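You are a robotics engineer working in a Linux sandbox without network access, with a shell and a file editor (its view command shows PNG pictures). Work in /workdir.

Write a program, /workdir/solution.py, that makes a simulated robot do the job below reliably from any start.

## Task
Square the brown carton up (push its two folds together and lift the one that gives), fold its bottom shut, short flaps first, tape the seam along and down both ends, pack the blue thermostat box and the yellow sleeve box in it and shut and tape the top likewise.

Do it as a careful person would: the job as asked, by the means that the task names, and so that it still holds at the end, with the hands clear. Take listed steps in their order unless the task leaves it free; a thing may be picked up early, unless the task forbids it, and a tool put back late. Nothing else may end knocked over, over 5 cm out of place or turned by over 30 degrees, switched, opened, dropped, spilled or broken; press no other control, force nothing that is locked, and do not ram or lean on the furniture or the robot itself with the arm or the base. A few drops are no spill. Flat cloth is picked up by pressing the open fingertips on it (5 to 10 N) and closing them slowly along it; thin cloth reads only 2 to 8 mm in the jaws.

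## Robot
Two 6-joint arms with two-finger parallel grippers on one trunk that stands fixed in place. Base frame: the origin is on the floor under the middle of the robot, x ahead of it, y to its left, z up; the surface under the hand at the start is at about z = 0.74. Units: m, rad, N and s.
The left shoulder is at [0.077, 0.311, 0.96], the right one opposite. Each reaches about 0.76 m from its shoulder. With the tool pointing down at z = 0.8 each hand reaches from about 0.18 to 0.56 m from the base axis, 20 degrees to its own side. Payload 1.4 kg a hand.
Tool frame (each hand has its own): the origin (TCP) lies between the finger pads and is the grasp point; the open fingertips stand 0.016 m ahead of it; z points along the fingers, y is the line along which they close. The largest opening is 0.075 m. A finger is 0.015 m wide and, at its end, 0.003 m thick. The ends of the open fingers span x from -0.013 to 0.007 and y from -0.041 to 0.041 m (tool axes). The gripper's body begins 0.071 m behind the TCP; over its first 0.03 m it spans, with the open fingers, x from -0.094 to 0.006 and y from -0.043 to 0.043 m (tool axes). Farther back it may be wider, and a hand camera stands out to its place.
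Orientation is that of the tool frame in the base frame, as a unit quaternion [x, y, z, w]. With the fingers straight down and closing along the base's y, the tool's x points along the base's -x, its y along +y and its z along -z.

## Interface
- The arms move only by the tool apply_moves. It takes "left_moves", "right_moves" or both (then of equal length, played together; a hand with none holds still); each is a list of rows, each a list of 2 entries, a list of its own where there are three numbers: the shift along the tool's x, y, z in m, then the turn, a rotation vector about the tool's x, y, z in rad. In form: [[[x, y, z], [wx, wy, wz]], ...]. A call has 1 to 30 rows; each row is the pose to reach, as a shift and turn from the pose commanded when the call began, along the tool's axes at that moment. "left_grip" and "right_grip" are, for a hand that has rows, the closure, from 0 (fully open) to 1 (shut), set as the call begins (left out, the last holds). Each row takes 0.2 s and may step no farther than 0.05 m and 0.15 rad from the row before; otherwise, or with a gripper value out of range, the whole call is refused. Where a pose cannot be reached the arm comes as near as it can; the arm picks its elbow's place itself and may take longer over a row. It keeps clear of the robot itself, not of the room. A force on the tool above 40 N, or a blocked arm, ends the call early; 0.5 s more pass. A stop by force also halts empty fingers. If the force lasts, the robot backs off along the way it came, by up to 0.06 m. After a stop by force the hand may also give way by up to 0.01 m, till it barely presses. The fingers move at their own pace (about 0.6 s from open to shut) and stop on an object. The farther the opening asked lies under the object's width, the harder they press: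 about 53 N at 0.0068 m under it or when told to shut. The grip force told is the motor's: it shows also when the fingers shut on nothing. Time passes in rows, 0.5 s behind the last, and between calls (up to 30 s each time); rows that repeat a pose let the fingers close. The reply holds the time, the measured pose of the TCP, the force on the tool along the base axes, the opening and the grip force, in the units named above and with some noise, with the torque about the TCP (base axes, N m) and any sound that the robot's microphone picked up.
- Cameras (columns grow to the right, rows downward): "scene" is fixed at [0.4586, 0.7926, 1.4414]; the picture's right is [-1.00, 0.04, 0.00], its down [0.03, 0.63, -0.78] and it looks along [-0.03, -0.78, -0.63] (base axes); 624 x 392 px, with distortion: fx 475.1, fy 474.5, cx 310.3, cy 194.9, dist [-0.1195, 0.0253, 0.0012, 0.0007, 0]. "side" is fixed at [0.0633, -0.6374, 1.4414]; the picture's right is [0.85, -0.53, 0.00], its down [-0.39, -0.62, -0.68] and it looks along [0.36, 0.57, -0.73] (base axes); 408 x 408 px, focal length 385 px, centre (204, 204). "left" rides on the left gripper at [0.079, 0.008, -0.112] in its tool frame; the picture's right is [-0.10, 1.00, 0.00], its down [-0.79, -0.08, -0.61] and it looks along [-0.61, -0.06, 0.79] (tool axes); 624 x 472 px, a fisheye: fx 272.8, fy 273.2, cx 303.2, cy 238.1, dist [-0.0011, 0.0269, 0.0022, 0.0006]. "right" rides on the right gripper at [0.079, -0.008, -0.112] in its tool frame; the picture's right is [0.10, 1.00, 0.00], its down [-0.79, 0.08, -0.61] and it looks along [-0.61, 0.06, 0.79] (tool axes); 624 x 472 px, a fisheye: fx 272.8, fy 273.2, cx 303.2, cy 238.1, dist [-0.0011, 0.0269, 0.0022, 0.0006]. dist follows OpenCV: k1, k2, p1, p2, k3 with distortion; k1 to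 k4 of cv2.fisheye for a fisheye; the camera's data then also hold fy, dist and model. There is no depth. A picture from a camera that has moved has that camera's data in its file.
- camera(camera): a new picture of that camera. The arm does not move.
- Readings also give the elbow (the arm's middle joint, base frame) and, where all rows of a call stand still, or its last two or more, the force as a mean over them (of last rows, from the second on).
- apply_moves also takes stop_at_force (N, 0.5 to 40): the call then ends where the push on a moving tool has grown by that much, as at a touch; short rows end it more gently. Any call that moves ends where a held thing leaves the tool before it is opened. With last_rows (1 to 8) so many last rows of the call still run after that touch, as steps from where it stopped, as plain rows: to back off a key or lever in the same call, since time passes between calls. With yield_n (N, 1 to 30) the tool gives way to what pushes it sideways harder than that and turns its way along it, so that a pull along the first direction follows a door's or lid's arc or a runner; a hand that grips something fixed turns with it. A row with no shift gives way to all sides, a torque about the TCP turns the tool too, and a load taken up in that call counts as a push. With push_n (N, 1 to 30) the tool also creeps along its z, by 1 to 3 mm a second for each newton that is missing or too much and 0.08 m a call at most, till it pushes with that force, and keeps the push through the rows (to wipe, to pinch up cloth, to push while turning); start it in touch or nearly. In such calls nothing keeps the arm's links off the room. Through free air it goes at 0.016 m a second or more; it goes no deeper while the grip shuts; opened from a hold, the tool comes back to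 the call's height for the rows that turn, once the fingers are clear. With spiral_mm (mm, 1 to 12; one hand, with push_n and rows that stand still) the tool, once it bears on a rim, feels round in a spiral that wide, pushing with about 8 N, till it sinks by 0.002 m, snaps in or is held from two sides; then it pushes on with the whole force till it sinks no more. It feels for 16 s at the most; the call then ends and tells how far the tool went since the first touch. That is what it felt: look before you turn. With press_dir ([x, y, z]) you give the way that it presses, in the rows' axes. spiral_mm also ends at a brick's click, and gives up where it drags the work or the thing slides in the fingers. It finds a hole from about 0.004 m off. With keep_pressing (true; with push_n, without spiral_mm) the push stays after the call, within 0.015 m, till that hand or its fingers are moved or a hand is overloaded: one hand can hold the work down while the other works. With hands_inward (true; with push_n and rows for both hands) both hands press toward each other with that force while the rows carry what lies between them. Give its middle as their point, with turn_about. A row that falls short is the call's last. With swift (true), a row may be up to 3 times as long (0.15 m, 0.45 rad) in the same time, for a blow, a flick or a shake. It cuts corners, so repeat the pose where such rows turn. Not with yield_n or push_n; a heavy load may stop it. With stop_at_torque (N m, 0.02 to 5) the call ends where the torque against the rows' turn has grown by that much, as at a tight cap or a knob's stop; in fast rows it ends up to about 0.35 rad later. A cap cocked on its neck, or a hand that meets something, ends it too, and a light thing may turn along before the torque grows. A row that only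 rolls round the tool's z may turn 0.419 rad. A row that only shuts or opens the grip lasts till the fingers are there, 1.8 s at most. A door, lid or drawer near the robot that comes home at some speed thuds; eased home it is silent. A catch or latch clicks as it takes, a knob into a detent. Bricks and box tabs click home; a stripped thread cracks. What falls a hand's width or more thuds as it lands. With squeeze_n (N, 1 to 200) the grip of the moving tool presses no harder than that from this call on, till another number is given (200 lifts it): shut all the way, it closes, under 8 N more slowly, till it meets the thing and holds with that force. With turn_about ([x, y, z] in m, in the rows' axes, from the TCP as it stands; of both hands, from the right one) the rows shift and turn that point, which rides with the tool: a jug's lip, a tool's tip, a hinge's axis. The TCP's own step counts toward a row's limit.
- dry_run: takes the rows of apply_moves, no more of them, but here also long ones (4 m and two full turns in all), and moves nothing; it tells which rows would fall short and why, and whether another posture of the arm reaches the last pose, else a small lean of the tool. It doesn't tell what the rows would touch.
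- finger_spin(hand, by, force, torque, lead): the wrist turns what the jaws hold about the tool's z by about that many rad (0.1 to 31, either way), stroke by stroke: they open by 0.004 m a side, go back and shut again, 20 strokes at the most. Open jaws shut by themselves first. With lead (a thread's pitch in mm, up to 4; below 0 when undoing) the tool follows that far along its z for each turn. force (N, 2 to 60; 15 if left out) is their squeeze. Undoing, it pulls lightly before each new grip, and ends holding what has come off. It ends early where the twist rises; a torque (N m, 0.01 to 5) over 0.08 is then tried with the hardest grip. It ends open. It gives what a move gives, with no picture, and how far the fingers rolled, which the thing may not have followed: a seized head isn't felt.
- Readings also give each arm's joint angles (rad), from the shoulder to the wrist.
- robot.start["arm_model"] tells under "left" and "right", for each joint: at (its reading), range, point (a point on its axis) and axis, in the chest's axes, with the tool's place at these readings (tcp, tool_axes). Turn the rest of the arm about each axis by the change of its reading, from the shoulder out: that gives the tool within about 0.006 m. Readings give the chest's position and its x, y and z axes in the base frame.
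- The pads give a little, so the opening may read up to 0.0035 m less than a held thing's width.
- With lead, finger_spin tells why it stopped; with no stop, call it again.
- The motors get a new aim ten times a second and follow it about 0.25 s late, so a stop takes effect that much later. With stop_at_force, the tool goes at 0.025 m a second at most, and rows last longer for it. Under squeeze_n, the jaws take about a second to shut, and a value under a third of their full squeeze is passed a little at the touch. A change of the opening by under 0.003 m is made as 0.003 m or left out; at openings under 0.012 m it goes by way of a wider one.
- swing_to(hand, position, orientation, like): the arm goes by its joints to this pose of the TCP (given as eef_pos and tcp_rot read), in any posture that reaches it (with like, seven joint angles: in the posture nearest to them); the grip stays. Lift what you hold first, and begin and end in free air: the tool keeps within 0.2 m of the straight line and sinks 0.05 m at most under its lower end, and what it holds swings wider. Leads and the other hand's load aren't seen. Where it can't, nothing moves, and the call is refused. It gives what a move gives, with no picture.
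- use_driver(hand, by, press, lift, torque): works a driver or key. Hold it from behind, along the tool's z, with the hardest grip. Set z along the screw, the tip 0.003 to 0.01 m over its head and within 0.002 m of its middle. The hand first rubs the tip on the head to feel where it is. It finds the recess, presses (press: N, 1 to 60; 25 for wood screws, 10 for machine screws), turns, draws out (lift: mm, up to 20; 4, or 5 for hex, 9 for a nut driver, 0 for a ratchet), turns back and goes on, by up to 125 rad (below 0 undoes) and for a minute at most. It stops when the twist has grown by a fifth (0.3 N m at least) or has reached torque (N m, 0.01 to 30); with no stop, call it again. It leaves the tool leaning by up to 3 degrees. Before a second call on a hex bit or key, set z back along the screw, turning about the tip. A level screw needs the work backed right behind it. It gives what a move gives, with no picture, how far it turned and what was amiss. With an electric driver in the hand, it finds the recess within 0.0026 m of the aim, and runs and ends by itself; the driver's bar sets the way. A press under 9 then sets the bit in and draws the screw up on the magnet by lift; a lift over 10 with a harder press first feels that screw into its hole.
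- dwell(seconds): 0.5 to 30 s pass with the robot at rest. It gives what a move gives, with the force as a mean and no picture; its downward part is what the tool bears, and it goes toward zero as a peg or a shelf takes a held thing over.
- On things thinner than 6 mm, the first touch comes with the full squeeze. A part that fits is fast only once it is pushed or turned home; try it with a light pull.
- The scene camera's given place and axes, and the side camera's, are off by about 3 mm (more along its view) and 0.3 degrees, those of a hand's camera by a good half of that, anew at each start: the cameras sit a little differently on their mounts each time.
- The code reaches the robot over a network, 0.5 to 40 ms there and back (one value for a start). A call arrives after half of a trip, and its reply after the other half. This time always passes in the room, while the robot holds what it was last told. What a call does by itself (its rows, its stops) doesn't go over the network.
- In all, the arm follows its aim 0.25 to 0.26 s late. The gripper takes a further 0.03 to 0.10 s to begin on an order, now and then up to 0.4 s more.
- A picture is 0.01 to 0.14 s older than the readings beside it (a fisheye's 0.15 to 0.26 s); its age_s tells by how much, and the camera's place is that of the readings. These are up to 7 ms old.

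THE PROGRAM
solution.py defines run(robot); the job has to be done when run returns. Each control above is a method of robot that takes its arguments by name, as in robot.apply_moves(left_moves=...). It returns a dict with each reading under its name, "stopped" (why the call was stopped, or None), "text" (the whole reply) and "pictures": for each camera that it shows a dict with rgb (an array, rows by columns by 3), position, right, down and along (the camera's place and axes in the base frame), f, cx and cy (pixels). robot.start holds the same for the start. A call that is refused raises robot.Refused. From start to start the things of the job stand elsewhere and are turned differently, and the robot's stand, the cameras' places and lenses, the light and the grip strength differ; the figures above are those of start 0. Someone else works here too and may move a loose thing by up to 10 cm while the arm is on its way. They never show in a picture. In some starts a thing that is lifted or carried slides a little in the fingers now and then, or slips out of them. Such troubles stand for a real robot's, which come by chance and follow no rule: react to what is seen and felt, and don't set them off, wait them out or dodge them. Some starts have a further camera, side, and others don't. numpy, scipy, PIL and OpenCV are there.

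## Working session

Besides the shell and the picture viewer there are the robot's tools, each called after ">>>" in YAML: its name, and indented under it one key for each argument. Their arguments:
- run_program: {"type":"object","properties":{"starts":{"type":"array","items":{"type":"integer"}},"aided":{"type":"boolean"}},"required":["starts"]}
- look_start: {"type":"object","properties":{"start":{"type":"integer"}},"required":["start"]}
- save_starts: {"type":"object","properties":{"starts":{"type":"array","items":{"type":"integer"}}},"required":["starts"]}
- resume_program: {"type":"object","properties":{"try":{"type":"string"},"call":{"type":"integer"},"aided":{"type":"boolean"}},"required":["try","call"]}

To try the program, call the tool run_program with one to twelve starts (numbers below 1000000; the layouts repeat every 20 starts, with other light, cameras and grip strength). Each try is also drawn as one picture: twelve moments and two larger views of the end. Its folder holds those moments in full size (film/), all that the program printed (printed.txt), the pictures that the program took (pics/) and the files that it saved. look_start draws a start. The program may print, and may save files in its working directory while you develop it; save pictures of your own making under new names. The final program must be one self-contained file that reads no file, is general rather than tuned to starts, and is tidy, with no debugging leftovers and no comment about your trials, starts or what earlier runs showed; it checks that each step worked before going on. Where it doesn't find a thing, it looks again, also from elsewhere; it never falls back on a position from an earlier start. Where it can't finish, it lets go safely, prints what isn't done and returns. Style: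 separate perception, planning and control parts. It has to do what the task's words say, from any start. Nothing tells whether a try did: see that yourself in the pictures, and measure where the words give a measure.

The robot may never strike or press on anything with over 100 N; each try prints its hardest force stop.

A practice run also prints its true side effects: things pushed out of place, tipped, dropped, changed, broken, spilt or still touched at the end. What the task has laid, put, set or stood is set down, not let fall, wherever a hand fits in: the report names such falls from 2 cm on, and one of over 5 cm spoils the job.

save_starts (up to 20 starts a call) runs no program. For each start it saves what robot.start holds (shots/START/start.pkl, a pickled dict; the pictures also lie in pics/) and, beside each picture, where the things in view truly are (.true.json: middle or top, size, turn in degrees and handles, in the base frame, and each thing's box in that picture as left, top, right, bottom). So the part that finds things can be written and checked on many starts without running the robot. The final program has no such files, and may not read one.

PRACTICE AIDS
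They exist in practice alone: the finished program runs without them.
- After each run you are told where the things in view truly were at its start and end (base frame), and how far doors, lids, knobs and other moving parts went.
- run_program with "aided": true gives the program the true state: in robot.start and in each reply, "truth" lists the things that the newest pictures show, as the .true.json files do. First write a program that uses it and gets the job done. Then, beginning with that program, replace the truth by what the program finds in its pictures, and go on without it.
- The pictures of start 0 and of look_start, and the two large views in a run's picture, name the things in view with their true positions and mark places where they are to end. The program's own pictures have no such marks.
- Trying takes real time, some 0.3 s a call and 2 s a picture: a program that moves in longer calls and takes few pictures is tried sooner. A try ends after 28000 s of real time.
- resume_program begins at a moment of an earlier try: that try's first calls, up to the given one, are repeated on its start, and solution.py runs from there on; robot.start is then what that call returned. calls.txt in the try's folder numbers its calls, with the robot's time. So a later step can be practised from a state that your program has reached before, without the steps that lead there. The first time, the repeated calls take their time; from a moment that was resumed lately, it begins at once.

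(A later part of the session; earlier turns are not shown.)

```bash
cd /workdir && cat src/d_plan.py src/e_control.py src/f_cell.py
```

```text
# ---------------------------------------------------------------------------------------------
# Planning
# ---------------------------------------------------------------------------------------------

WANTED_GAP = 0.025
MAST_ZONE = MAST.grown(0.018)


class Room:
    """What one arm has to keep clear of: the table, the robot, blocks and the other arm, which is
    given as its room and its joint angles."""

    def __init__(self, arm, tool_spheres, blocks, other=None):
        self.arm, self.tool_spheres, self.blocks, self.other = arm, tool_spheres, blocks, other

    def true_and_reckoned(self, q):
        """The arm's spheres as it truly stands with what it holds, and as the robot reckons them."""
        return (self.arm.spheres(q, self.tool_spheres),
                IDEAL[self.arm.hand].spheres(q, self.tool_spheres[:len(hand_spheres(0))]))

    def gap(self, q, table=TABLE):
        """The least distance to anything, for arrays of joint angles."""
        true, reckoned = own = self.true_and_reckoned(q)
        gaps = [(true[0][..., 2] - true[1]).min(axis=-1) - table]
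        for (centres, radii), blocks in ((true, self.blocks + [SHELF]), (reckoned, [SHELF, MAST_ZONE])):
            gaps += [(block.distance(centres) - radii).min(axis=-1) for block in blocks]
        if self.other:
            gaps.append(gap_between(own, self.other[0].true_and_reckoned(self.other[1])))
        return np.min(gaps, axis=0)

    def gap_to(self, q, other, other_q):
        return gap_between(self.true_and_reckoned(q), other.true_and_reckoned(other_q))


def gap_between(one_arm, other_arm):
    gaps = []
    for (a, a_radii), (b, b_radii) in zip(one_arm, other_arm):
        squares = ((a ** 2).sum(axis=-1)[..., None] + (b ** 2).sum(axis=-1)[..., None, :]
                   - 2 * a @ np.swapaxes(b, -1, -2))
        apart = np.sqrt(np.maximum(squares, 0)) - a_radii[:, None] - b_radii
        gaps.append(apart.min(axis=(-1, -2)))
    return np.minimum(*gaps)


def ease(rooms, ways):
    """How easily the arms take their poses, stage by stage: the least of all gaps (the fingers may
    touch the table) and of the joints' margins, counted as gaps."""
    q = {hand: np.array([rooms[hand].arm.joints(pose) for pose in way]) for hand, way in ways.items()}
    margin = min(rooms[hand].arm.margin(q[hand]).min() for hand in ways)
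    worst = min(np.interp(margin, (-1, -0.12, 0.05, 1), (-0.03, 0, 0.005, 0.1)),
                *[rooms[hand].gap(q[hand], TABLE - 0.025).min() for hand in ways])
    if len(ways) == 2:
        worst = min(worst, rooms["left"].gap_to(q["left"], rooms["right"], q["right"]).min())
    return worst


def choose(options, rate, what, enough=0.02, least=0.0):
    """The first option that rates high enough, or else the best."""
    best, best_rating = None, least
    for option in options:
        rating = rate(option)
        if rating > best_rating:
            best, best_rating = option, rating
        if rating >= enough:
            break
    if best is None:
        raise Trouble(f"the arms have no room to {what}")
    log("choose", what, best if isinstance(best, tuple) and np.isscalar(best[0]) else "", round(best_rating, 3)) #dev
    return best


def sample_routes(knots, count):
    """Evenly spread joint angles (routes, count, 6) along routes (routes, knots, 6)."""
    legs = np.abs(np.diff(knots, axis=1)).max(axis=-1) + 1e-6
    marks = np.cumsum(legs, axis=1) - legs
    along = np.linspace(0, 1, count)[None] * legs.sum(axis=1)[:, None]
    shares = np.clip((along[:, :, None] - marks[:, None]) / legs[:, None], 0, 1)
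    return knots[:, :1] + shares @ np.diff(knots, axis=1)


def find_route(room, start, goal):
    """Joint-space knots from start to goal that keep clear, as short as a random search finds."""
    rng = np.random.default_rng(0)
    ends = [(q, room.gap(q) - 0.003) for q in (start, goal)]

    def slack(knots, count):
        q = sample_routes(knots, count)
        needed = WANTED_GAP
        for end, gap in ends:
            needed = np.minimum(needed, gap + 0.03 * np.abs(q - end).max(axis=-1))
        return (room.gap(q) - needed).min(axis=1)

    best = np.array([start, goal])
    best_slack = slack(best[None], 60)[0]
    for vias, spread in ((1, 0.2), (1, 0.45), (2, 0.3), (2, 0.55), (3, 0.4), (3, 0.7), (3, 0.15)):
        if best_slack >= 0:
            return best
        middle = sample_routes(best[None], vias + 2)[0]
        knots = middle + spread * rng.normal(size=(200, vias + 2, 6)) * [0.7, 0.7, 0.7, 1, 1, 1]
        knots = np.clip(knots, JOINT_LOW + 0.15, JOINT_HIGH - 0.15)
        knots[:, 0], knots[:, -1] = start, goal
        knots = knots[np.argsort(np.linalg.norm(np.diff(knots, axis=1), axis=-1).sum(axis=1))]
        rough = slack(knots, 14)
        for k in np.argsort(-np.minimum(rough, 0), kind="stable")[:25]:
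            fine = slack(knots[k:k + 1], 80)[0]
            if fine > best_slack:
                best, best_slack = knots[k], fine
            if best_slack >= 0:
                break
    if best_slack < -0.012:
        raise Trouble(f"there is no clear way for the {room.arm.hand} arm")
    return best


def viewpoints(room, mount, target, near=0.2, far=0.42, steepness=35, gap=0.045):
    """Clear postures in which the hand's camera has the target in view, above its fingers.
    Returns their joint angles and the camera's places."""
    low, high = [-1.2, -0.6, 0.7, -1.2, 0.35, -1.85], [1.3, 1.5, 2.4, 1.35, 2.8, 1.85]
    q = np.random.default_rng(0).uniform(low, high, (70000, 6))
    tcp, tool = room.arm.links(q)[3]
    places = tcp + tool @ mount.p
    distance = np.linalg.norm(target - places, axis=1)
    sight = np.einsum("nij,ni->nj", tool @ mount.R, unit(target - places))
    good = ((distance > near) & (distance < far) & (sight[:, 2] > 0.8)
            & (places[:, 2] - target[2] > distance * sin(steepness))
            & (np.abs(sight[:, 0]) < 0.4) & (np.abs(sight[:, 1] + 0.3) < 0.17))
    q, places = q[good], places[good]
    clear = (room.gap(q) > gap) & np.isinf(cast(target, places - target, [SHELF]))
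    if not clear.any():
        raise Trouble(f"the {room.arm.hand} hand finds no place to look from")
    return q[clear], places[clear]


def spread_out(postures, start, count):
    """Some postures that differ much from each other, each followed by the nearest."""
    chosen = [postures[np.argmin(np.linalg.norm(postures - start, axis=1))]]
    while len(chosen) < count:
        apart = np.linalg.norm(postures[:, None] - chosen, axis=-1).min(axis=1)
        chosen.append(postures[np.argmax(apart)])
    tour = [start]
    while chosen:
        tour.append(chosen.pop(np.argmin(np.linalg.norm(chosen - tour[-1], axis=1))))
    return tour[1:]


# ---------------------------------------------------------------------------------------------
# Control
# ---------------------------------------------------------------------------------------------

class Stopped(Trouble):
    """A move ended early."""


class Press(Pose):
    """A pose in which the hand exerts a force at a point."""

    def __init__(self, pose, force, point):
        super().__init__(pose.p, pose.R)
        self.loads = [(np.array(force, float), np.array(point, float))]


class Body:
    """Both arms. Poses that go in and out are true ones; 'aims' are what the robot is told, which
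    allow for the arms' errors and for how far their soft joints yield to loads."""

    def __init__(self, robot):
        self.robot, self.arms = robot, dict(IDEAL)
        self._read(robot.start)
        self.aims = dict(self.readings)
        self.closure = {hand: 1 - self.opening[hand] / OPEN for hand in HANDS}
        self.carried = {hand: [] for hand in HANDS}
        self.adrift, self.heard = set(), ""

    def _read(self, reply):
        self.readings = {hand: Pose(reply[hand + "_eef_pos"],
                                    Rotation.from_quat(reply[hand + "_tcp_rot"]).as_matrix())
                         for hand in HANDS}
        self.q = {hand: np.delete(reply[hand + "_joint angles"], 2) for hand in HANDS}
        self.opening = {hand: reply[hand + "_gripper_width"] for hand in HANDS}

    def pose(self, hand):
        return self.arms[hand].tool(self.q[hand])

    def spheres(self, hand):
        return self.arms[hand].spheres(self.q[hand], hand_spheres(self.opening[hand]))

    def aim(self, hand, pose):
        arm = self.arms[hand]
        q = arm.reach(pose)
        weights = [(weight * Z, pose @ point) for weight, point in self.carried[hand]]
        q = (q + arm.torques(q, getattr(pose, "loads", [])) * (1 / MOTOR_STIFFNESS + arm.give)
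             + arm.torques(q, weights) * (1 / CARRYING_STIFFNESS + arm.give))
        return IDEAL[hand].tool(np.clip(q, JOINT_LOW + 0.005, JOINT_HIGH - 0.005))

    def move(self, step=0.03, turn=7.0, rest=0, grip=None, options=None, **ways):
        """Moves one hand or both, in step with each other, through the poses given under their
        names; each row is at most 'step' and 'turn' long. 'rest' rows let the arms settle."""
        ways = {hand: [self.aim(hand, pose) for pose in way] for hand, way in ways.items()}
        rows, last = {hand: [] for hand in ways}, {hand: self.aims[hand] for hand in ways}
        for k in range(max(map(len, ways.values()))):
            goals = {hand: way[min(k, len(way) - 1)] for hand, way in ways.items()}
            lengths = np.array([last[hand].apart(goals[hand]) for hand in ways]) / [step, turn]
            count = int(lengths.max()) + 1
            for hand in ways:
                rows[hand] += [last[hand].toward(goals[hand], (i + 1) / count) for i in range(count)]
            last = goals
        self._play({hand: rows[hand] + [last[hand]] * rest for hand in ways}, grip, options or {})

    def grip(self, hands, closure, squeeze=200, rows=4):
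        """Sets the closure, from 0 (open) to 1 (shut), with the hands held still."""
        self._play({hand: [self.aims[hand]] * rows for hand in hands}, closure,
                   {"squeeze_n": squeeze})

    def relax(self, hand):
        """Stops a hand from straining against what it holds."""
        self.move(rest=1, **{hand: [self.pose(hand)]})

    def _play(self, rows, closure, options):
        for first in range(0, len(next(iter(rows.values()))), 30):
            order = dict(options)
            for hand, poses in rows.items():
                steps = [self.aims[hand].inv() @ pose for pose in poses[first:first + 30]]
                order[hand + "_moves"] = [[s.p.tolist(), to_rotvec(s.R).tolist()] for s in steps]
                if closure is not None:
                    order[hand + "_grip"] = self.closure[hand] = float(closure)
            try:
                reply = self.robot.apply_moves(**order)
            except self.robot.Refused as refusal:
                raise Trouble(f"a move was refused: {refusal}") from refusal
            self._read(reply)
            self.heard += "".join(line for line in reply["text"].splitlines() if "heard" in line)
            self.aims.update({hand: poses[:first + 30][-1] for hand, poses in rows.items()})
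            log_move(self, rows, reply) #dev
            if reply["stopped"] or "out of reach" in reply["text"]:
                self.aims.update({hand: self.readings[hand] for hand in rows})
                self.adrift.update(rows)
                raise Stopped(f"a move stopped: {reply['stopped'] or 'out of reach'}")

    def follow(self, hand, knots, grip=None, rest=3):
        """Runs through a joint-space route in free air."""
        count = int(np.abs(np.diff(knots, axis=0)).max(axis=1).sum() / 0.1) + 2
        way = [self.arms[hand].tool(q) for q in sample_routes(knots[None], count)[0][1:]]
        self.move(step=0.045, turn=8.3, rest=rest, grip=grip, **{hand: way})
        if hand in self.adrift and not self.carried[hand]:
            self.aims[hand] = self.readings[hand]
            self.adrift.discard(hand)


def camera_pose(data):
    return Pose(data["position"], frame(data["along"], data["right"]))


class Eyes:
    """Takes pictures and knows where their cameras are."""

    def __init__(self, robot, body):
        self.robot, self.body = robot, body
        pictures = robot.start["pictures"]
        self.mounts = {hand: body.readings[hand].inv() @ camera_pose(pictures[hand])
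                       for hand in HANDS}
        self.fixed = [name for name in pictures if name not in HANDS]

    def take(self, *names):
        return [self.develop(name, self.robot.camera(camera=name)["pictures"][name])
                for name in names]

    def develop(self, name, data):
        body = self.body
        spheres = [np.concatenate(part)
                   for part in zip(*[body.spheres(hand) for hand in HANDS if hand != name])]
        if name not in HANDS:
            return Picture(name, data, camera_pose(data), (0.003, 0.3), spheres)
        arm, mount = body.arms[name], self.mounts[name]
        q = IDEAL[name].joints(camera_pose(data) @ mount.inv())
        doubt = (0.005, 3.0) if arm is IDEAL[name] else (0.002, 0.4)
        picture = Picture(name, data, arm.camera(q, mount), doubt, spheres)
        picture.hide_gripper(arm.tool(q), body.opening[name])
        picture.joints, picture.mount = q, mount
        return picture


UNKNOWN = Block(Pose([0.55, -0.2, TABLE]), [0.8, 1.4, 0.12])
RESTS = {hand: Pose([0.27, 0.47 * SIDE[hand], 1.0], rz(35 * SIDE[hand]) @ DOWN) for hand in HANDS}


class Cell:
    """The robot and what it knows of the table: moves that keep clear, looks that keep track."""

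    def __init__(self, robot):
        self.body = Body(robot)
        self.eyes = Eyes(robot, self.body)
        self.things, self.alternatives, self.unknown = {}, [], [UNKNOWN]
        self.held, self.taken_from, self.homes = dict.fromkeys(HANDS), {}, {}
        self.engaged, self.lost, self.packed = set(), {}, []

    # Moving

    def obstacles(self, *ignored):
        return [block for name, thing in self.things.items() if name not in ignored
                for block in thing.solids()]

    def room(self, hand, ignored=(), opening=None, held=None, alone=False):
        body, held = self.body, held or self.held[hand]
        spheres = [hand_spheres(body.opening[hand] if opening is None else opening)]
        if held:
            spheres += [block.spheres() for block in held.but(origin=Pose()).solids()]
        other = None if alone else (self.room(OTHER[hand], alone=True), body.q[OTHER[hand]])
        return Room(body.arms[hand], np.vstack(spheres), self.unknown + self.obstacles(*ignored), other)

    def rooms(self, *ignored, opening=0.0):
        """For planning: each arm's room without the other arm."""
        return {hand: self.room(hand, ignored, opening, alone=True) for hand in HANDS}

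    def barred(self, hand, q):
        """Whether the other arm is in the way of these joint angles."""
        room = self.room(hand)
        return room.gap_to(q, *room.other) < WANTED_GAP

    def travel(self, hand, goal, grip=None):
        """Takes a hand to a pose, or to joint angles, by a clear way."""
        body = self.body
        q = body.arms[hand].reach(goal) if isinstance(goal, Pose) else goal
        if self.barred(hand, q):
            self.rest(OTHER[hand])
        room = self.room(hand, opening=None if grip is None else OPEN * (1 - grip))
        body.follow(hand, find_route(room, body.q[hand], q), grip)

    def take_up(self, stances, grip):
        """Takes the hands to their poses, first the one whose way is free."""
        arms = self.body.arms
        for hand in sorted(stances, key=lambda h: self.barred(h, arms[h].joints(stances[h]))):
            self.travel(hand, stances[hand], grip)

    def rest(self, *hands):
        for hand in hands:
            if self.free(hand) and self.body.pose(hand).apart(RESTS[hand])[0] > 0.02:
                q = self.body.arms[hand].joints(RESTS[hand])
                self.body.follow(hand, find_route(self.room(hand), self.body.q[hand], q))

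    def free(self, hand):
        return not self.held[hand] and hand not in self.engaged

    def go_to_view(self, hand, target, towards, **limits):
        """Takes the hand's camera near a place, to where it has the target in view."""
        q, places = viewpoints(self.room(hand), self.eyes.mounts[hand], np.array(target), **limits)
        cost = (np.linalg.norm(places - towards, axis=1)
                + 0.03 * np.linalg.norm(q - self.body.q[hand], axis=1))
        self.travel(hand, q[np.argmin(cost)])

    # Looking

    def view(self, hand, target, towards, **limits):
        self.go_to_view(hand, target, towards, **limits)
        return self.eyes.take(hand)

    def screen(self, pictures, name):
        """Tells the pictures what may hide the named thing."""
        blocks = self.obstacles(name)
        for hand, held in self.held.items():
            if held:
                blocks += held.but(origin=self.body.pose(hand)).solids()
        for picture in pictures:
            picture.screens = [block.grown(0.006) for block in blocks]

    def measure(self, guesses, pictures, distance=0.14, turn=40):
        """Fits the best of some guesses at a thing, from where they are or else from wherever they
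        are found near there. Returns nothing unless the pictures show it well."""
        self.screen(pictures, guesses[0].name)
        fits = [Fit(guess, guess.doubts, pictures) for guess in guesses]
        if max(fit.quality for fit in fits) < 0.8:
            fits += [Fit(search(guess, pictures, distance, turn)[0], guess.doubts, pictures)
                     for guess in guesses]
        fit = max(fits, key=lambda f: f.match.sum() * f.quality)
        log_fit(fit) #dev
        vague = max(fit.errors["x"], fit.errors["y"], 0.002 * fit.errors["yaw"]) > 0.006
        return None if vague or fit.quality < 0.55 else fit.thing

    def expect(self, carton, *others):
        """Notes what the carton is about to become. The next look also tries what it was."""
        self.alternatives = [self.things["carton"], *others]
        self.things["carton"] = carton

    def look(self, name, hands=HANDS):
        """Brings a thing up to date. If need be, the hands go where they see it better."""
        guesses = [self.things[name]] + [t for t in self.alternatives if t.name == name]
        found = self.measure(guesses, self.eyes.take("scene", *hands))
        self.things[name] = found or self.seek(guesses, hands)
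        self.alternatives = [t for t in self.alternatives if t.name != name]
        return self.things[name]

    def seek(self, guesses, hands=HANDS, distance=0.14, turn=40):
        """Looks for a thing from several sides until it is found."""
        middle = np.mean([block.pose.p for block in guesses[0].blocks()], axis=0)
        pictures = []
        for round_, azimuth in enumerate((100, 160, 60)):
            for hand in list(filter(self.free, hands)) or filter(self.free, HANDS):
                place = middle + 0.3 * heading(SIDE[hand] * azimuth, -50)
                with suppress(Trouble):
                    pictures += self.view(hand, middle, place, far=0.5)
            found = self.measure(guesses, pictures + self.eyes.take(*self.eyes.fixed),
                                 distance * (1 + round_), min(turn * (1 + round_ / 2), 180))
            if found:
                return found
            hands = HANDS
        raise Trouble(f"the {guesses[0].name} is not to be seen")

    def approach(self, name, plan, grip, hands=None):
        """Takes the hands near a thing and looks at it from there, over again until it is where it
        was expected. plan(thing) gives the hands' stances and the details of what they are to do.
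        Returns the thing and these details."""
        stances, details = plan(self.things[name])
        for _ in range(4):
            expected = self.things[name]
            self.take_up(stances, grip)
            thing = self.look(name, hands or tuple(stances))
            stances, details = plan(thing)
            if thing.moved_from(expected) < 0.02:
                self.take_up({hand: stance for hand, stance in stances.items()
                              if not self.body.pose(hand).near(stance, 0.03, 16)}, grip)
                return thing, details
        raise Trouble(f"the {name} does not stay in its place")


def from_first(ways):
    """A plan whose stances are the first poses of the hands' ways."""
    return {hand: way[0] for hand, way in ways.items()}, ways
```

```bash
cd /workdir && cat src/g_steps.py src/y_run.py src/z_dev.py
```

```text
# ---------------------------------------------------------------------------------------------
# The job: getting ready
# ---------------------------------------------------------------------------------------------

BOXES = {"yellow sleeve box": "yellow", "blue thermostat box": "blue"}
FLAT = Carton(lying=True, wall=2.0)


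def survey(cell):
    """Finds the carton and the leaflet from the fixed cameras, with the arms aside if need be."""
    for attempt in range(3):
        pictures = cell.eyes.take(*cell.eyes.fixed, *HANDS[:2 * attempt])
        carton, scores = search(FLAT, pictures, turn=60)
        if scores.max() > 0.7:
            break
        if attempt == 0:
            cell.rest(*HANDS)
        else:
            cell.travel("right", Pose([0.3, -0.3, 1.05], ry(-25) @ DOWN))
    else:
        raise Trouble("the carton is not to be seen")
    cell.things["carton"] = carton
    find_leaflet(cell, pictures)


def find_leaflet(cell, pictures):
    cell.screen(pictures, "leaflet")
    leaflet, scores = search(Leaflet(), pictures, turn=45)
    if scores.max() > 0.55:
        cell.things["leaflet"] = leaflet
        log("leaflet", leaflet.x, leaflet.y, leaflet.yaw, scores) #dev


def calibrate(cell):
    """Learns how each arm truly stands, by looking at the flat carton in several postures."""
    body, eyes, doubts = cell.body, cell.eyes, Thing.doubts
    for hand in ("right", "left"):
        cell.rest(OTHER[hand])
        pictures = eyes.take(*eyes.fixed)
        carton = cell.measure([cell.things["carton"]], pictures)
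        if hand == "right" or (carton and carton.moved_from(cell.things["carton"]) > 0.015):
            cell.things["carton"], doubts = carton or cell.things["carton"], Thing.doubts
        carton = cell.things["carton"]
        postures, _ = viewpoints(cell.room(hand), eyes.mounts[hand], carton.pose.p,
                                 far=0.45 if hand == "left" else 0.36, steepness=32)
        for q in spread_out(postures, body.q[hand], 5):
            cell.travel(hand, q)
            pictures += eyes.take(hand)
            pictures[-1].doubt = (0.0012, 0.2)
        pictures += eyes.take("scene")
        cell.screen(pictures, "carton")
        fit = Calibration(hand, carton, doubts, pictures)
        log_fit(fit); log("cal", hand, fit.arm.offsets / DEG, (fit.arm.base - IDEAL[hand].base) * 1e3, fit.arm.mount_error * [1e3, 1e3, 1e3, 1, 1, 1]) #dev
        if fit.quality < 0.7 or (fit.match < 0.4 * fit.seen - 5).any():
            raise Trouble("the pictures of the carton do not agree")
        body.arms[hand], cell.things["carton"] = fit.arm, fit.thing
        doubts = {"x": 0.0005, "y": 0.0005, "yaw": 0.15}


def find_things(cell):
    """Finds the boxes and the tape gun. The calibrated cameras look where the fixed ones point."""
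    cell.rest("right")
    pictures = cell.view("left", [0.46, 0.05, TABLE], [0.33, 0.15, 1.1], near=0.33, far=0.45)
    pictures += cell.view("right", [0.44, -0.6, TABLE], [0.33, -0.55, 1.05], near=0.3, far=0.42)
    pictures += cell.eyes.take(*cell.eyes.fixed)
    find_leaflet(cell, pictures)
    wanted = [(Box(name=name, colour=colour), 90) for name, colour in BOXES.items()]
    for thing, turn in wanted + [(Gun(), 180)]:
        cell.screen(pictures, thing.name)
        thing = search(thing, pictures, turn=turn)[0]
        hand = "left" if thing.y > -0.2 else "right"
        cell.things[thing.name] = (cell.measure([thing], pictures)
                                   or cell.seek([thing], (hand,), 0.4, turn))
    cell.unknown = []


# Taking and putting

def tip_at(point, R):
    """The tool's pose with its fingertips at a point."""
    return Pose(point - R @ FINGERTIP, R)


def pressing(point, R, force):
    return Press(tip_at(point, R), force, point)


def hover(pose, height=0.035):
    """The pose from which a grasp is reached, and by which it is left."""
    return pose.backed(0.035).raised(height)


def grasp_ease(rooms, hand, pose):
    return ease(rooms, {hand: [pose, hover(pose, 0.01)]})


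def close_on(cell, hand, name, grasp):
    """Shuts the hand on a thing, at this pose in the thing's frame. Returns whether it has it."""
    body, thing = cell.body, cell.things[name]
    body.grip([hand], 1, thing.squeeze, rows=7)
    if abs(body.opening[hand] - thing.thickness) > 0.006:
        body.grip([hand], 0.1)
        return False
    held = cell.held[hand] = cell.things.pop(name).but(origin=Pose()).at(grasp.inv())
    body.carried[hand] = [(held.weight, held.base @ held.centre)]
    cell.taken_from[hand] = thing.base
    cell.homes.setdefault(name, thing.base)
    return True


def take(cell, hand, name, plan):
    """Grasps a box or the gun. plan(thing) gives the tool's pose in the thing's frame, and the
    details of where the thing is to go, which are returned."""
    def stance(thing):
        grasp, details = plan(thing)
        return {hand: hover(thing.base @ grasp)}, (grasp, details)

    thing, (grasp, details) = cell.approach(name, stance, grip=0)
    pose = thing.base @ grasp
    cell.body.move(step=0.018, rest=2, **{hand: [hover(pose, 0.005), pose]})
    if not close_on(cell, hand, name, grasp):
        cell.body.move(rest=2, **{hand: [hover(pose, 0.005), hover(pose)]})
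        cell.alternatives += thing.fallen()
        raise Trouble(f"the {name} is not between the fingers")
    return details


def lift(cell, hand, height):
    pose = cell.taken_from[hand].raised(height) @ cell.held[hand].base.inv()
    cell.body.move(step=0.012, rest=1, **{hand: [pose]})


def holds(cell, hand):
    return abs(cell.body.opening[hand] - cell.held[hand].thickness) < 0.01


def feel_and_look(cell, hand):
    """Checks that the hand still holds its thing, and measures how it sits in the fingers."""
    held, (picture,) = cell.held[hand], cell.eyes.take(hand)
    if not holds(cell, hand):
        raise Trouble(f"the {held.name} has slipped out of the fingers")
    tool = cell.body.arms[hand].tool(picture.joints)
    picture.doubt = (0.001, 0.15)
    fit = Fit(held.but(origin=tool), held.play, [picture], (40, 24, 12, 6, 4))
    log_fit(fit) #dev
    if fit.quality > 0.5:
        cell.held[hand] = fit.thing.but(origin=Pose())
    return cell.held[hand]


def let_go(cell, hand, closure=0.0):
    """Opens the hand; its thing is then taken to lie under it."""
    body, held = cell.body, cell.held[hand]
    thing = held.but(origin=Thing.origin).at(body.pose(hand) @ held.base)
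    cell.things[held.name] = thing.but(z=0.0, pitch=0.0, roll=0.0)
    cell.held[hand], body.carried[hand] = None, []
    body.grip([hand], closure)
    return cell.things[held.name]


def set_down(cell, hand, place):
    """Lowers the thing in the hand from just above a place, and lets go."""
    body = cell.body
    pose = place @ feel_and_look(cell, hand).base.inv()
    body.move(step=0.008, rest=2, **{hand: [pose.raised(0.012), pose]})
    body.carried[hand] = []
    body.move(step=0.006, **{hand: [pose]})
    name = let_go(cell, hand).name
    body.move(step=0.02, rest=2, **{hand: [hover(pose, 0.005), hover(pose)]})
    cell.look(name, (hand,))


def put(cell, hand, place):
    cell.travel(hand, place.raised(0.035) @ cell.held[hand].base.inv())
    set_down(cell, hand, place)


# Boxes

SLOTS = [(0.335, 0.205, 0), (0.495, 0.205, 0)]
HANDOVERS = list(product((0.42, 0.36, 0.48), (0.0, -0.04), (0, 30, 60, -30)))


def box_grasps(box, tilts=(0, -15, 15, -30, 30, -45, -55), shifts=(0, -0.025, 0.025)):
    """The tool's poses across a box, the plainest first."""
    styles = sorted(product((0, 180), tilts, shifts), key=lambda s: abs(s[1]) + 1300 * abs(s[2]))
    return [Pose(R=rz(turn)) @ Pose([shift, 0, box.size[2] - 0.011], ry(tilt) @ DOWN)
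            for turn, tilt, shift in styles]


def plan_box_move(cell, hand, box, spots):
    """A grasp and a place, at one of the spots (x, y, yaw), with which this hand can move it."""
    rooms = cell.rooms(box.name, opening=OPEN)
    spots = sorted(spots, key=lambda spot: abs(spot[0] - box.x) > 0.09)
    places = [on_table(x, y, yaw + turn) for x, y, yaw in spots for turn in (0, 180)]
    clear = [place for place in places if not any(
        block.distance(box.at(place).solids()[0].spheres()[:, :3]).min() < 0.03
        for block in cell.obstacles(box.name))]

    def ratings(grasp):
        return [min(grasp_ease(rooms, hand, place @ grasp), 0.015) for place in clear]

    def rate(grasp):
        rating = grasp_ease(rooms, hand, box.base @ grasp)
        return min(rating, max(ratings(grasp), default=-1)) if rating > 0 else rating

    grasp = choose(box_grasps(box), rate, f"move the {box.name}", 0.015, 0.006)
    return grasp, clear[np.argmax(ratings(grasp))]


def move_box(cell, hand, name, spots):
    place = take(cell, hand, name, lambda box: plan_box_move(cell, hand, box, spots))
    lift(cell, hand, 0.035)
    put(cell, hand, place)


def plan_laying_flat(cell, hand, box):
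    """A grasp, and the poses that tip a box over a long edge."""
    rooms = cell.rooms(box.name, opening=OPEN)

    def way(grasp, side):
        edge = Pose(Y * side * box.thickness / 2)
        poses = [box.base @ edge @ Pose(0.002 * Z, rx(-side * angle)) @ edge.inv() @ grasp
                 for angle in (0, 16, 32, 48)]
        return poses + [poses[-1].backed(0.05)]

    options = ((grasp, way(grasp, side)) for grasp, side in product(box_grasps(box), (1, -1)))
    return choose(options, lambda o: ease(rooms, {hand: o[1]}), f"lay the {box.name} flat", 0.012)


def lay_box_flat(cell, hand, name):
    way = take(cell, hand, name, lambda box: plan_laying_flat(cell, hand, box))
    cell.body.move(step=0.008, turn=4, rest=2, **{hand: way[:-1]})
    cell.alternatives += let_go(cell, hand).fallen()
    cell.body.move(step=0.008, rest=2, **{hand: [way[-1], way[-1].raised(0.03)]})
    cell.look(name, (hand,))


def rake_box(cell, name):
    """Draws a box that is too far away to be grasped nearer, with a fingertip behind it."""
    def ways(box, hand, dip):
        out = unit((box.base.p - [0.25, 0, 0]) * [1, 1, 0])
        edge = np.min(BOX_SIZE[:2] / 2 / (np.abs(out @ box.base.R[:, :2]) + 1e-9))
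        R = frame(cos(dip) * out - sin(dip) * Z, -out)
        stages = ((0, 0.065), (0.03, 0.055), (0.03, 0.02), (-0.06, 0.02), (-0.055, 0.07))
        return {hand: [tip_at(box.base.p + out * (edge + d) + Z * z, R) for d, z in stages]}

    def plan(box):
        rooms = cell.rooms(name)
        options = [ways(box, hand, dip) for dip in (65, 55, 48, 42) for hand in HANDS]
        return from_first(choose(options, lambda o: ease(rooms, o), f"reach the {name}", 0.012))

    chosen = cell.approach(name, plan, grip=1)[1]
    cell.body.move(step=0.012, rest=2, **chosen)
    cell.look(name, tuple(chosen))


def in_slot(box):
    return abs(wrap(box.yaw, 180)) < 12 and any(np.hypot(box.x - x, box.y - y) < 0.02
                                                for x, y, _ in SLOTS)


def possible(plan, *arguments):
    with suppress(Trouble):
        plan(*arguments)
        return True
    return False


def advance_a_box(cell, boxes):
    """Does the best thing that can be done to bring one of the boxes nearer to a slot."""
    for (hand, spots), box in product((("left", SLOTS), ("right", HANDOVERS)), boxes):
        if box.on_side and possible(plan_laying_flat, cell, hand, box):
            return lay_box_flat(cell, hand, box.name)
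        if not box.on_side and possible(plan_box_move, cell, hand, box, spots):
            return move_box(cell, hand, box.name, spots)
    return rake_box(cell, max(boxes, key=lambda box: box.x).name)


def clear_the_table(cell):
    """Lines the boxes up on the left, out of the way. The right hand passes on a far one."""
    for _ in range(8):
        boxes = [cell.things[name] for name in BOXES if name in cell.things]
        waiting = sorted((box for box in boxes if not in_slot(box)), key=lambda box: -box.y)
        if not waiting:
            return
        advance_a_box(cell, waiting)
        cell.rest("right")
    raise Trouble("the boxes do not stay where they are put")


# ---------------------------------------------------------------------------------------------
# The job: its order, and what is done when a step fails
# ---------------------------------------------------------------------------------------------

def back_off(cell, hand):
    """Draws a hand back along its fingers until it is clear of everything on the table."""
    body = cell.body
    if hand in cell.engaged and body.opening[hand] > 0.0012:
        body.grip([hand], 0.6)
    cell.engaged.discard(hand)
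    for _ in range(5):
        room, pose = cell.room(hand), body.pose(hand)
        if room.gap(body.q[hand]) > 0.012:
            return
        if cell.held[hand] and cell.held[hand].name == "tape gun":
            body.move(step=0.012, **{hand: [pose.raised(0.03)]})
        else:
            body.move(step=0.012, **{hand: [pose.backed(0.035).raised(0.005)]})


def free_hands(cell):
    """Breaks off what the hands are doing. They let the carton go and set down what they hold."""
    cell.body.adrift.update(HANDS)
    for hand in HANDS:
        cell.body.relax(hand)
        if cell.held[hand] and not holds(cell, hand):
            cell.lost[let_go(cell, hand, 0.5).name] = hand
    for hand in HANDS[::-1]:
        with suppress(Trouble):
            back_off(cell, hand)
    for hand in HANDS:
        if cell.held[hand] and cell.taken_from[hand].p[2] > TABLE + CARD:
            cell.taken_from[hand] = on_table(*SLOTS[0])
        if cell.held[hand]:
            put(cell, hand, cell.taken_from[hand])


def find_lost(cell, name, hand):
    thing, found = cell.things[name], None
    cell.unknown = [UNKNOWN]
    if name in BOXES and cell.things["carton"].upright:
        go_over_carton(cell, 0.12)
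        found = find_inside(cell, thing)
    cell.things[name] = found or cell.seek(thing.fallen(), (hand,), 0.2, 180)
    cell.unknown = []


def recover(cell):
    """Frees the hands and finds out how things stand."""
    touched = cell.engaged or any(thing.name == "carton" for thing in cell.alternatives)
    free_hands(cell)
    if touched:
        cell.expect(cell.things["carton"].sprung(), *cell.alternatives)
        cell.rest(*HANDS)
        cell.look("carton")
    for name in list(cell.lost):
        find_lost(cell, name, cell.lost[name])
        del cell.lost[name]


def clear_hands(cell):
    cell.rest(*HANDS)


STEPS = [survey, calibrate, find_things, clear_the_table, slide_into_place, square_up,
         stand_bottom_up, crease_short_flaps, fold_flaps, tape_seam, turn_over, pack, fold_flaps,
         tape_seam, put_gun_back, clear_hands]
ATTEMPTS = 4


def do_step(cell, step):
    for attempt in range(ATTEMPTS):
        try:
            if attempt:
                recover(cell)
            return step(cell)
        except Trouble as trouble:
            log('!! retry', trouble) #dev
            if attempt == ATTEMPTS - 1:
                raise


def run(robot):
    cell = Cell(robot)
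    for step in STEPS:
        do_step(cell, step)


# ---- development harness
import pickle as _pk, time as _time, traceback as _tb, os as _os
np.set_printoptions(precision=3, suppress=True, linewidth=170, legacy='1.25')
_LOG = open('log.txt', 'w'); _JL = open('joints.txt', 'w'); _D = dict(k=0, truth={}, fresh=set(), t0=_time.time(), nfit=0, clock=0)
def log(*a): print(*[round(x, 3) if isinstance(x, float) else x for x in a], file=_LOG, flush=True)
class _Robot:
    def __init__(s, r): s._r = r; s.Refused = r.Refused; s.start = r.start; _note(r.start)
    def __getattr__(s, name):
        def call(**a):
            _D['k'] += 1; r = getattr(s._r, name)(**a)
            if name != 'camera': _D['fresh'] = set(); _D['clock'] = r.get('clock', 0)
            else: r['pictures'][a['camera']]['call'] = _D['k']
            _note(r); return r
        return call
def _note(r):
    for t in r.get('truth') or []:
        n = t['name'].replace('brown carton ', ''); _D['truth'][n] = t; _D['fresh'].add(n)
def log_move(body, rows, r):
    o = f" [{_D['k']}] t={r.get('clock', 0):.0f}"
    for h in rows:
        a, m = body.aims[h], body.readings[h]
        if h + '_moment' in r and 'mock' not in _os.getcwd(): print(_D['k'], int(h == 'right'), int(bool(body.carried[h])), *IDEAL[h].joints(a), *body.q[h], *r[h + '_wrist_force'], *r[h + '_moment'], file=_JL, flush=True)
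        o += f" {h[0]} {body.pose(h).p} e{np.round((m.p - a.p) * 1e3)} {a.apart(m)[1]:.1f}d F{np.round(r[h + '_wrist_force'])} w{body.opening[h]:.3f}"
    log(o)
    extra = [l for l in r['text'].split('\n') if l and not l.startswith(('clock', 'left_', 'right_', 'chest', 'left joints', 'right joints'))]
    if extra: log('   TEXT', str(extra)[:200])
def _true(thing):
    T, F = _D['truth'], _D['fresh']
    if thing.name != 'carton':
        n = 'red tape gun' if thing.name == 'tape gun' else thing.name
        if n not in F: return ''
        t = T[n]; c = thing.base @ (Z * t['size'][2] / 2); o = f"err {np.round((c - t['centre']) * 1e3)} yaw {wrap(thing.base.yaw - t['yaw'], 180):.1f} tilt {t['tilt']}"
        if 'handles' in t: o += f" handle {np.round((thing.base @ [-.0933, -.017, .029] - t['handles'][0]) * 1e3)}"
        return o
    W = {k: w.p for k, (_, w) in thing.walls().items()}; o = ''
    for n in ('brown carton', 'back wall', 'left wall', 'right wall'):
        if n in F:
            c = np.array(T[n]['centre']); k = min(W, key=lambda k: np.linalg.norm(W[k] - c)); o += f" {k[0]}{np.round((W[k] - c) * 1e3).astype(int)}"
    return o + ' | ' + ' '.join('%s=%.0f' % (''.join(w[0] for w in k.split()), T[k]['now']) for k in sorted(F) if 'now' in T[k] and (abs(T[k]['now']) > 4 and k not in ('back wall', 'right wall')))
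def tell(tag='', cam='scene'):
    if 'mock' in _os.getcwd(): return
    _D['robot'].camera(camera=cam); T, F = _D['truth'], _D['fresh']; c = T.get('brown carton', {}) if 'brown carton' in F else {}
    log(f"T [{_D['k']}] {tag}", c.get('centre'), c.get('yaw'), c.get('tilt'), ' '.join('%s=%.0f' % (''.join(w[0] for w in k.split()), T[k]['now']) for k in sorted(F) if 'now' in T[k] and (abs(T[k]['now']) > 2.5 and k not in ('back wall',))))
def tell_gun(carton, stage):
    if 'mock' in _os.getcwd(): return
    tell(stage); T = _D['truth']; t = T['red tape gun']
    if 'red tape gun' not in _D['fresh']: return
    c = np.array(t['centre']); d = c - t['handles'][0]; Q = Q0 = carton.rim.R @ rx(-stage[2]) @ NOSE_DOWN
    for _ in range(3): Q = from_rotvec(np.cross(unit(Q @ [.0933, .017, 0]), unit(d))) @ Q
    w = [np.array(T[k]['centre']) for k in ('left wall', 'right wall')]; m = carton.rim.inv() @ np.mean(w, axis=0)
    log('   roller', np.round((carton.rim.inv() @ (c + Q @ [.1415, -.05, 0])) * 1e3), 'tilt', np.round(carton.rim.R.T @ to_rotvec(Q @ Q0.T) / DEG, 1), 'carton', np.round((m + Z * HEIGHT / 2) * 1e3))
def log_fit(fit):
    t = fit.thing; _D['nfit'] += 1
    log(f"# [{_D['k']}] fit{_D['nfit']} {t.name[:6]} q={fit.quality:.2f}", ' '.join(f"{p.name[:2]}{m}/{s}" for p, m, s in zip(fit.pictures, fit.match, fit.seen)),
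        ' '.join(f"{k}={getattr(t, k):.3f}" if k in 'xyz' else f"{k}={getattr(t, k):.0f}" for k in fit.names), f"sd{max(fit.errors.get('x', 0), fit.errors.get('y', 0)) * 1e3:.1f}", _true(t))
    pics = [dict(name=p.name, data={k: v for k, v in p.data.items() if k != 'rgb'}, camera=p.camera, doubt=p.doubt, spheres=p.spheres, screens=p.screens, usable=np.packbits(p.usable > .5)) for p in fit.pictures]
    _dump(dict(thing=t, guess=fit.guess, doubts=dict(zip(fit.names, fit.scale)), pics=pics, cameras=fit.cameras, truth={k: _D['truth'][k] for k in _D['fresh']}), 'fit%d.pkl' % _D['nfit'])
class _P(_pk.Pickler):
    def persistent_id(s, o):
        if isinstance(o, _Robot): return 'robot'
        if isinstance(o, type) and globals().get(o.__name__) is o and o.__module__ == Pose.__module__: return o.__name__
        if o is IDEAL['left']: return 'left'
        if o is IDEAL['right']: return 'right'
class _U(_pk.Unpickler):
    def persistent_load(s, n): return _D.get('robot') if n == 'robot' else IDEAL[n] if n in IDEAL else globals()[n]
def _dump(o, f):
    with open(f, 'wb') as h: _P(h).dump(o)
def run(robot):
    robot = _D['robot'] = _Robot(robot); first = 0
    if RESUME:
        r = robot._r.dwell(seconds=0.5); q = np.delete(r['left_joint angles'] + r['right_joint angles'], [2, 9]); first = RESUME[1]
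        cell, _D['k'], _D['truth'] = min((_U(open('/workdir/runs/%s/step%d.pkl' % (d, first), 'rb')).load() for d in RESUME[0]),
                                         key=lambda c: np.abs(np.r_[c[0].body.q['left'], c[0].body.q['right']] - q).sum()); _D['k'] += 1
        cell.__dict__ = {**Cell(_pk.load(open('/workdir/shots/0/start.pkl', 'rb')) and type('R', (), dict(start=_pk.load(open('/workdir/shots/0/start.pkl', 'rb'))))).__dict__, **cell.__dict__}
    else: cell = Cell(robot)
    for i, step in enumerate(STEPS + [None]):
        if i < first: continue
        _dump((cell, _D['k'], _D['truth']), 'step%d.pkl' % i)
        log(f"== step {i} {getattr(step, '__name__', 'end')} at call {_D['k']} t={_D['clock']:.0f} real={_time.time() - _D['t0']:.0f}")
        if step is None or i == LAST: break
        try: do_step(cell, step) if 'do_step' in globals() else step(cell)
        except Exception as e:
            log('!!', repr(e), '' if isinstance(e, Trouble) else _tb.format_exc()); print('failed in', step.__name__, repr(e)[:100]); break
    if 'mock' not in _os.getcwd():
        for c in ('scene', 'left', 'right'): robot.camera(camera=c)
```

```bash
cd /workdir && cat src/j_tape.py
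```

```text
# ---------------------------------------------------------------------------------------------
# The job: tape
# ---------------------------------------------------------------------------------------------

# The gun is moved with the camera toward its handle's end, and used with it toward the nose.
MOVING_GRASPS = [Pose([-0.064, HANDLE[1], 0.026], frame(heading(0, dip), -X)) for dip in (62, 52, 42)]
WORKING_GRASP = Pose([-0.064, HANDLE[1], 0.024], frame(heading(0, 76), X))


def gun_ease(cell, places, grasps):
    rooms = cell.rooms("tape gun", opening=OPEN)
    return min(grasp_ease(rooms, "right", place @ grasp) for place, grasp in product(places, grasps))


def move_gun(cell, place):
    def plan(gun):
        return choose(MOVING_GRASPS, lambda grasp: gun_ease(cell, [gun.base, place], [grasp]),
                      "move the tape gun", 0.01, -0.03), place

    take(cell, "right", "tape gun", plan)
    start, grasp = cell.taken_from["right"], cell.held["right"].base.inv()
    cell.body.move(step=0.012, turn=4, rest=2, right=[
        start.toward(place, share).raised(0.014) @ grasp for share in np.linspace(0, 1, 4)])
    set_down(cell, "right", place)


def lay_gun_ready(cell):
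    """Turns the gun on the table until the hand can take it the way that it is used."""
    cell.look("tape gun", ("right",))
    for _ in range(3):
        gun = cell.things["tape gun"]
        if gun_ease(cell, [gun.base], [WORKING_GRASP]) > 0.01:
            return
        spots = product(np.arange(0.36, 0.5, 0.03), np.arange(-0.64, -0.5, 0.03), (35, 45, 55))
        spots = sorted(spots, key=lambda s: np.hypot(s[0] - gun.x, s[1] - gun.y) + 0.001 * s[2])
        move_gun(cell, choose((on_table(*spot) for spot in spots), lambda place: gun_ease(
            cell, [place], [MOVING_GRASPS[0], WORKING_GRASP]), "turn the tape gun"))
    raise Trouble("the tape gun does not lie so that it can be used")


def put_gun_back(cell):
    """Lays the gun where it was found or, if that is at the end of the reach, a little nearer."""
    if "tape gun" not in cell.homes:
        return
    home = cell.homes["tape gun"]
    nearer = (home @ Pose(R=rz(-10))).shifted([-0.016, 0.016, 0])
    place = choose((home.toward(nearer, share) for share in (0, 0.5, 1)),
                   lambda p: gun_ease(cell, [p], MOVING_GRASPS[:1]), "put the gun back", 0.005, -1)
    for allowed in (0.012, 0.015, 0.02):
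        if cell.things["tape gun"].base.near(place, allowed, 10):
            return
        move_gun(cell, place)
    raise Trouble("the tape gun is not back in its place")


# The roller's path, as (along the seam, above the rim, lean of the gun, push along, push down).
END, TOP, DEPTH = LENGTH / 2 + CARD + 0.012, CARD / 2 + 0.012, 0.05
WAITING = (-END - 0.04, 0.02, 10, 0, 0)
ONTO_FIRST_END = [(-END - 0.025, -DEPTH, 10, 0, 0), (-END, -DEPTH, 10, 0, 0), (-END, -DEPTH, 10, 5, 0)]
UP_FIRST_END = [(-END, -0.005, 10, 5, 0)]
FIRST_HALF = [(-END, 0.01, 10, 3, 0), (-0.113, 0.024, 10, 2, 0), (-0.097, 0.024, 10, 0, 0),
              (-0.092, TOP, 10, 1, 4), (-0.04, TOP, 0, 1, 4), (0, TOP, -5, 1, 4)]
SECOND_HALF = [(0.04, TOP, 15, 0, 4), (0.095, TOP, 49, 0, 4), (0.105, TOP, 49, 0, 3),
               (0.117, TOP, 49, 0, 0), (END + 0.005, 0.006, 49, 0, 0), (END + 0.003, -0.005, 49, 0, 0),
               (END, -0.008, 49, -4, 0), (END, -DEPTH, 49, -4, 0)]
CUTTING = [(END, -DEPTH, 31, -4, 0)]
LEAVING = [(END + 0.02, -0.04, 27, 0, 0), (END + 0.025, 0, 12, 0, 0), (END + 0.02, 0.04, 3, 0, 0)]
NOSE_DOWN = np.array([[0, 0, -1.0], [0, -1, 0], [-1, 0, 0]])


def roller_way(carton, held, path):
    """The right hand's poses that take the roller of the gun it holds along a path."""
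    rim, way = carton.rim, []
    for y, z, lean, along, down in path:
        R, roller = rim.R @ rx(-lean) @ NOSE_DOWN, rim @ [0, y, z]
        pose = Pose(roller - R @ ROLLER, R) @ held.base.inv()
        way.append(Press(pose, rim.R @ [0, along, -down], roller))
    return way


def holding(carton, azimuth, height, force=0.0):
    """The left fingers' sloping edge across the seam, ahead of the roller."""
    R, point = carton.rim.R @ frame(heading(azimuth, 56), Z), carton.rim @ [0, 0.06, height]
    return Press(Pose(point - R @ (BAR_TIP + BAR_HEEL) / 2, R), -force * Z, point)


def keeping(carton, azimuth, height, force=0.0):
    """The left fingertip on the far flap, beside the roller's path."""
    R = carton.rim.R @ frame(heading(azimuth, 47), Z)
    return pressing(carton.rim @ [0.056, 0.072, height], R, -force * Z)


def taping_styles(cell, carton):
    """How easy it is to tape a carton, and the best styles of holding and of keeping it."""
    held = Gun(origin=Pose()).at(WORKING_GRASP.inv())
    rooms = {"left": cell.room("left", ["carton"], 0.0, alone=True),
             "right": cell.room("right", ["carton"], 0.022, held, alone=True)}
    first = roller_way(carton, held, [WAITING, ONTO_FIRST_END[0], FIRST_HALF[-2]])
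    last = roller_way(carton, held, [*SECOND_HALF[:2], SECOND_HALF[4], SECOND_HALF[-1], *LEAVING])
    hold = max((ease(rooms, {"right": first, "left": [holding(carton, style, height)
                                                      for height in (0.075, 0, 0)]}), style)
               for style in range(-163, -145, 3))
    keep = max((ease(rooms, {"right": last, "left": [keeping(carton, style, 0)] * len(last)}), style)
               for style in range(-154, -133, 4))
    return min(hold[0], keep[0]), hold[1], keep[1]


def taping_place(cell, pitch):
    carton = cell.things["carton"].but(near=CREASED, far=CREASED)
    rooms = cell.rooms("carton")

    def there(spot):
        return drawn_back(cell, carton.at(on_table(*spot)), 0.01)

    def rate(spot):
        leaving = [flap_grip(there(spot), "left", CREASED, pitch, back=back) for back in (0, 0.06)]
        return min(taping_styles(cell, there(spot))[0], ease(rooms, {"left": leaving}))

    spots = product((0.395, 0.41), (-0.1, -0.08, -0.12, -0.14), (39, 42, 36, 33, 30))
    return there(choose(spots, rate, "tape the carton", 0.019, -0.012)).base


def hold_flaps_shut(cell):
    """Presses both long flaps down with the left hand. Returns the styles of taping."""
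    def plan(carton):
        _, hold, keep = taping_styles(cell, carton)
        log('styles', _, hold, keep) #dev
        return {"left": holding(carton, hold, 0.085)}, (hold, keep)

    carton, (hold, keep) = cell.approach("carton", plan, 1, HANDS)
    stages = ((0.065, 0), (0.05, 2), (0.035, 6), (0.02, 10), (0.002, 13))
    way = [holding(carton, hold, *stage) for stage in stages]
    cell.engaged.add("left")
    cell.things["carton"] = carton.but(**dict.fromkeys(FLAPS, 90.0))
    cell.body.move(step=0.008, rest=3, left=way)
    log('held', cell.body.pose("left").p - way[-1].p) #dev
    if abs(cell.body.pose("left").p[2] - way[-1].p[2]) > 0.025:
        raise Trouble("the long flaps have not gone down flat")
    cell.look("carton")
    return hold, keep


def lay_tape(cell, hold, keep):
    """Rolls the tape up one end, along the seam and down the other end, and cuts it there."""
    body, carton = cell.body, cell.things["carton"]
    cell.travel("right", roller_way(carton, cell.held["right"], [WAITING])[0])
    held = feel_and_look(cell, "right")

    def roll(path, step=0.005, rest=0):
        body.heard = ""
        body.move(step=step, turn=3, rest=rest, right=roller_way(carton, held, path))
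        tell_gun(carton, path[-1]) #dev
        return body.heard

    roll([WAITING] + ONTO_FIRST_END[:1], 0.015)
    roll(ONTO_FIRST_END[1:], rest=3)
    if "rip" not in roll(UP_FIRST_END):
        raise Trouble("the tape does not catch on the carton")
    roll(FIRST_HALF, 0.006)
    body.move(step=0.012, rest=2, left=[holding(carton, hold, height) for height in (0.002, 0.025)] + [
        keeping(carton, keep, *stage) for stage in ((0.025, 0), (0.003, 0), (0.003, 10))])
    roll(SECOND_HALF[:2])
    roll(SECOND_HALF[2:])
    if "snap" not in roll(CUTTING, rest=3):
        raise Trouble("the tape has not been cut")
    body.move(step=0.015, right=roller_way(carton, held, LEAVING))
    body.move(step=0.015, left=[keeping(carton, keep, 0.003),
                                keeping(carton, keep, 0.04).shifted(0.02 * carton.rim.R[:, 0])])
    cell.engaged.discard("left")


def inspect_tape(cell):
    rim = cell.things["carton"].rim
    pictures = []
    for hand in HANDS:
        end = rim @ [0, SIDE[hand] * LENGTH / 2, 0]
        with suppress(Trouble):
            pictures += cell.view(hand, end, rim @ [0, SIDE[hand] * 0.29, 0.11],
                                  near=0.14, far=0.32, steepness=15)
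    pictures += cell.eyes.take(*cell.eyes.fixed)
    cell.things["carton"] = cell.measure([cell.things["carton"]], pictures) or cell.things["carton"]


def tape_seam(cell):
    lay_gun_ready(cell)
    hold, keep = hold_flaps_shut(cell)
    place = take(cell, "right", "tape gun", lambda gun: (WORKING_GRASP, gun.base))
    lift(cell, "right", 0.045)
    lay_tape(cell, hold, keep)
    put(cell, "right", place)
    inspect_tape(cell)


# ---------------------------------------------------------------------------------------------
# The job: packing
# ---------------------------------------------------------------------------------------------

def floor(cell):
    """The height of what the next box is set on."""
    return 2 * CARD + len(cell.packed) * BOX_SIZE[2]


def way_in(carton, height, across=0.0):
    """The left hand's poses down into the carton. It is as long as the carton, so it goes in
    upright and along the seam."""
    return [carton.base @ Pose([across, -0.003, z], rz(-90) @ ry(-tilt) @ DOWN)
            for z, tilt in ((0.24, 14), (0.16, 5), (0.11, 0), (height, 0))]


def go_over_carton(cell, grip=None):
    carton, ways = cell.approach("carton", lambda c: from_first({"left": way_in(c, 0.04)}), grip, HANDS)
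    if any(cell.barred("left", cell.body.arms["left"].joints(pose)) for pose in ways["left"]):
        cell.rest("right")
    return carton


def find_inside(cell, box):
    """The box as it lies in the carton, if the left hand sees it there from above."""
    pictures = cell.eyes.take("left")
    cell.screen(pictures, box.name)
    guess = box.at(cell.things["carton"].base @ Pose(Z * floor(cell), rz(90)))
    guess, scores = search(guess, pictures, 0.05, 50)
    log('inside', scores) #dev
    return cell.measure([guess], pictures, 0.01, 5) or guess if scores[0] > 0.25 else None


def take_from_inside(cell, name):
    """Lifts a box that has fallen into the carton. Returns whether the fingers have got it."""
    carton, box = go_over_carton(cell, 0.05), cell.things[name]
    across = (carton.base.inv() @ box.base).p[0]
    if abs(across) > 0.025:
        return False
    way = way_in(carton, floor(cell) + 0.038, np.clip(across, -0.015, 0.015))
    cell.body.move(step=0.008, rest=2, left=way)
    grasp = box.base.inv() @ way[-1]
    got = close_on(cell, "left", name, Pose(grasp.p * [1, 0, 1], rz(180) @ DOWN))
    cell.body.move(step=0.012, rest=2, left=way[2::-1])
    return got


def plan_packing(cell, box):
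    rooms = cell.rooms(box.name, opening=OPEN)
    return choose(box_grasps(box, (0,), (0,)), lambda grasp: ease(rooms, {"left": [box.base @ grasp]}),
                  f"take the {box.name}"), None


def lower_into_carton(cell):
    """Sets the box in the left hand down in the middle of the carton, on the one before."""
    carton = go_over_carton(cell)
    lowest = feel_and_look(cell, "left").blocks()[0].corners()[:, 2].max()
    way = way_in(carton, floor(cell) + lowest - 0.002)
    cell.body.move(step=0.012, rest=3, left=way)
    tell('in') #dev
    if cell.body.pose("left").p[2] > way[-1].p[2] + 0.018:
        raise Trouble("a box does not go down into the carton")
    box = let_go(cell, "left", 0.12)
    cell.body.move(step=0.015, rest=2, left=way[2::-1])
    tell('out', 'left'); log(_D['truth'].get(box.name)) #dev
    if not find_inside(cell, box):
        cell.lost[box.name] = "left"
        raise Trouble(f"the {box.name} is not to be seen in the carton")


def pack_box(cell, name):
    if cell.things[name].z > 0:
        take_from_inside(cell, name)
    else:
        if cell.things[name].on_side or not possible(plan_packing, cell, cell.things[name]):
            shift(cell, x=0.365, y=-0.1, yaw=5.0)
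            clear_the_table(cell)
        shift(cell, **PACKING_PLACE)
        middle = cell.things["carton"].rim.p
        cell.go_to_view("right", middle, middle + [0, -0.4, 0.22], near=0.38, far=0.5, steepness=20)
        take(cell, "left", name, lambda box: plan_packing(cell, box))
        lift(cell, "left", 0.035)
    if cell.held["left"]:
        lower_into_carton(cell)
    cell.packed.append(cell.things.pop(name).name)


def pack(cell):
    """Packs the nearer box first, so that none is carried over the other."""
    boxes = [cell.things[name] for name in BOXES if name not in cell.packed]
    for box in sorted(boxes, key=lambda box: (box.z == 0, box.x)):
        pack_box(cell, box.name)
```

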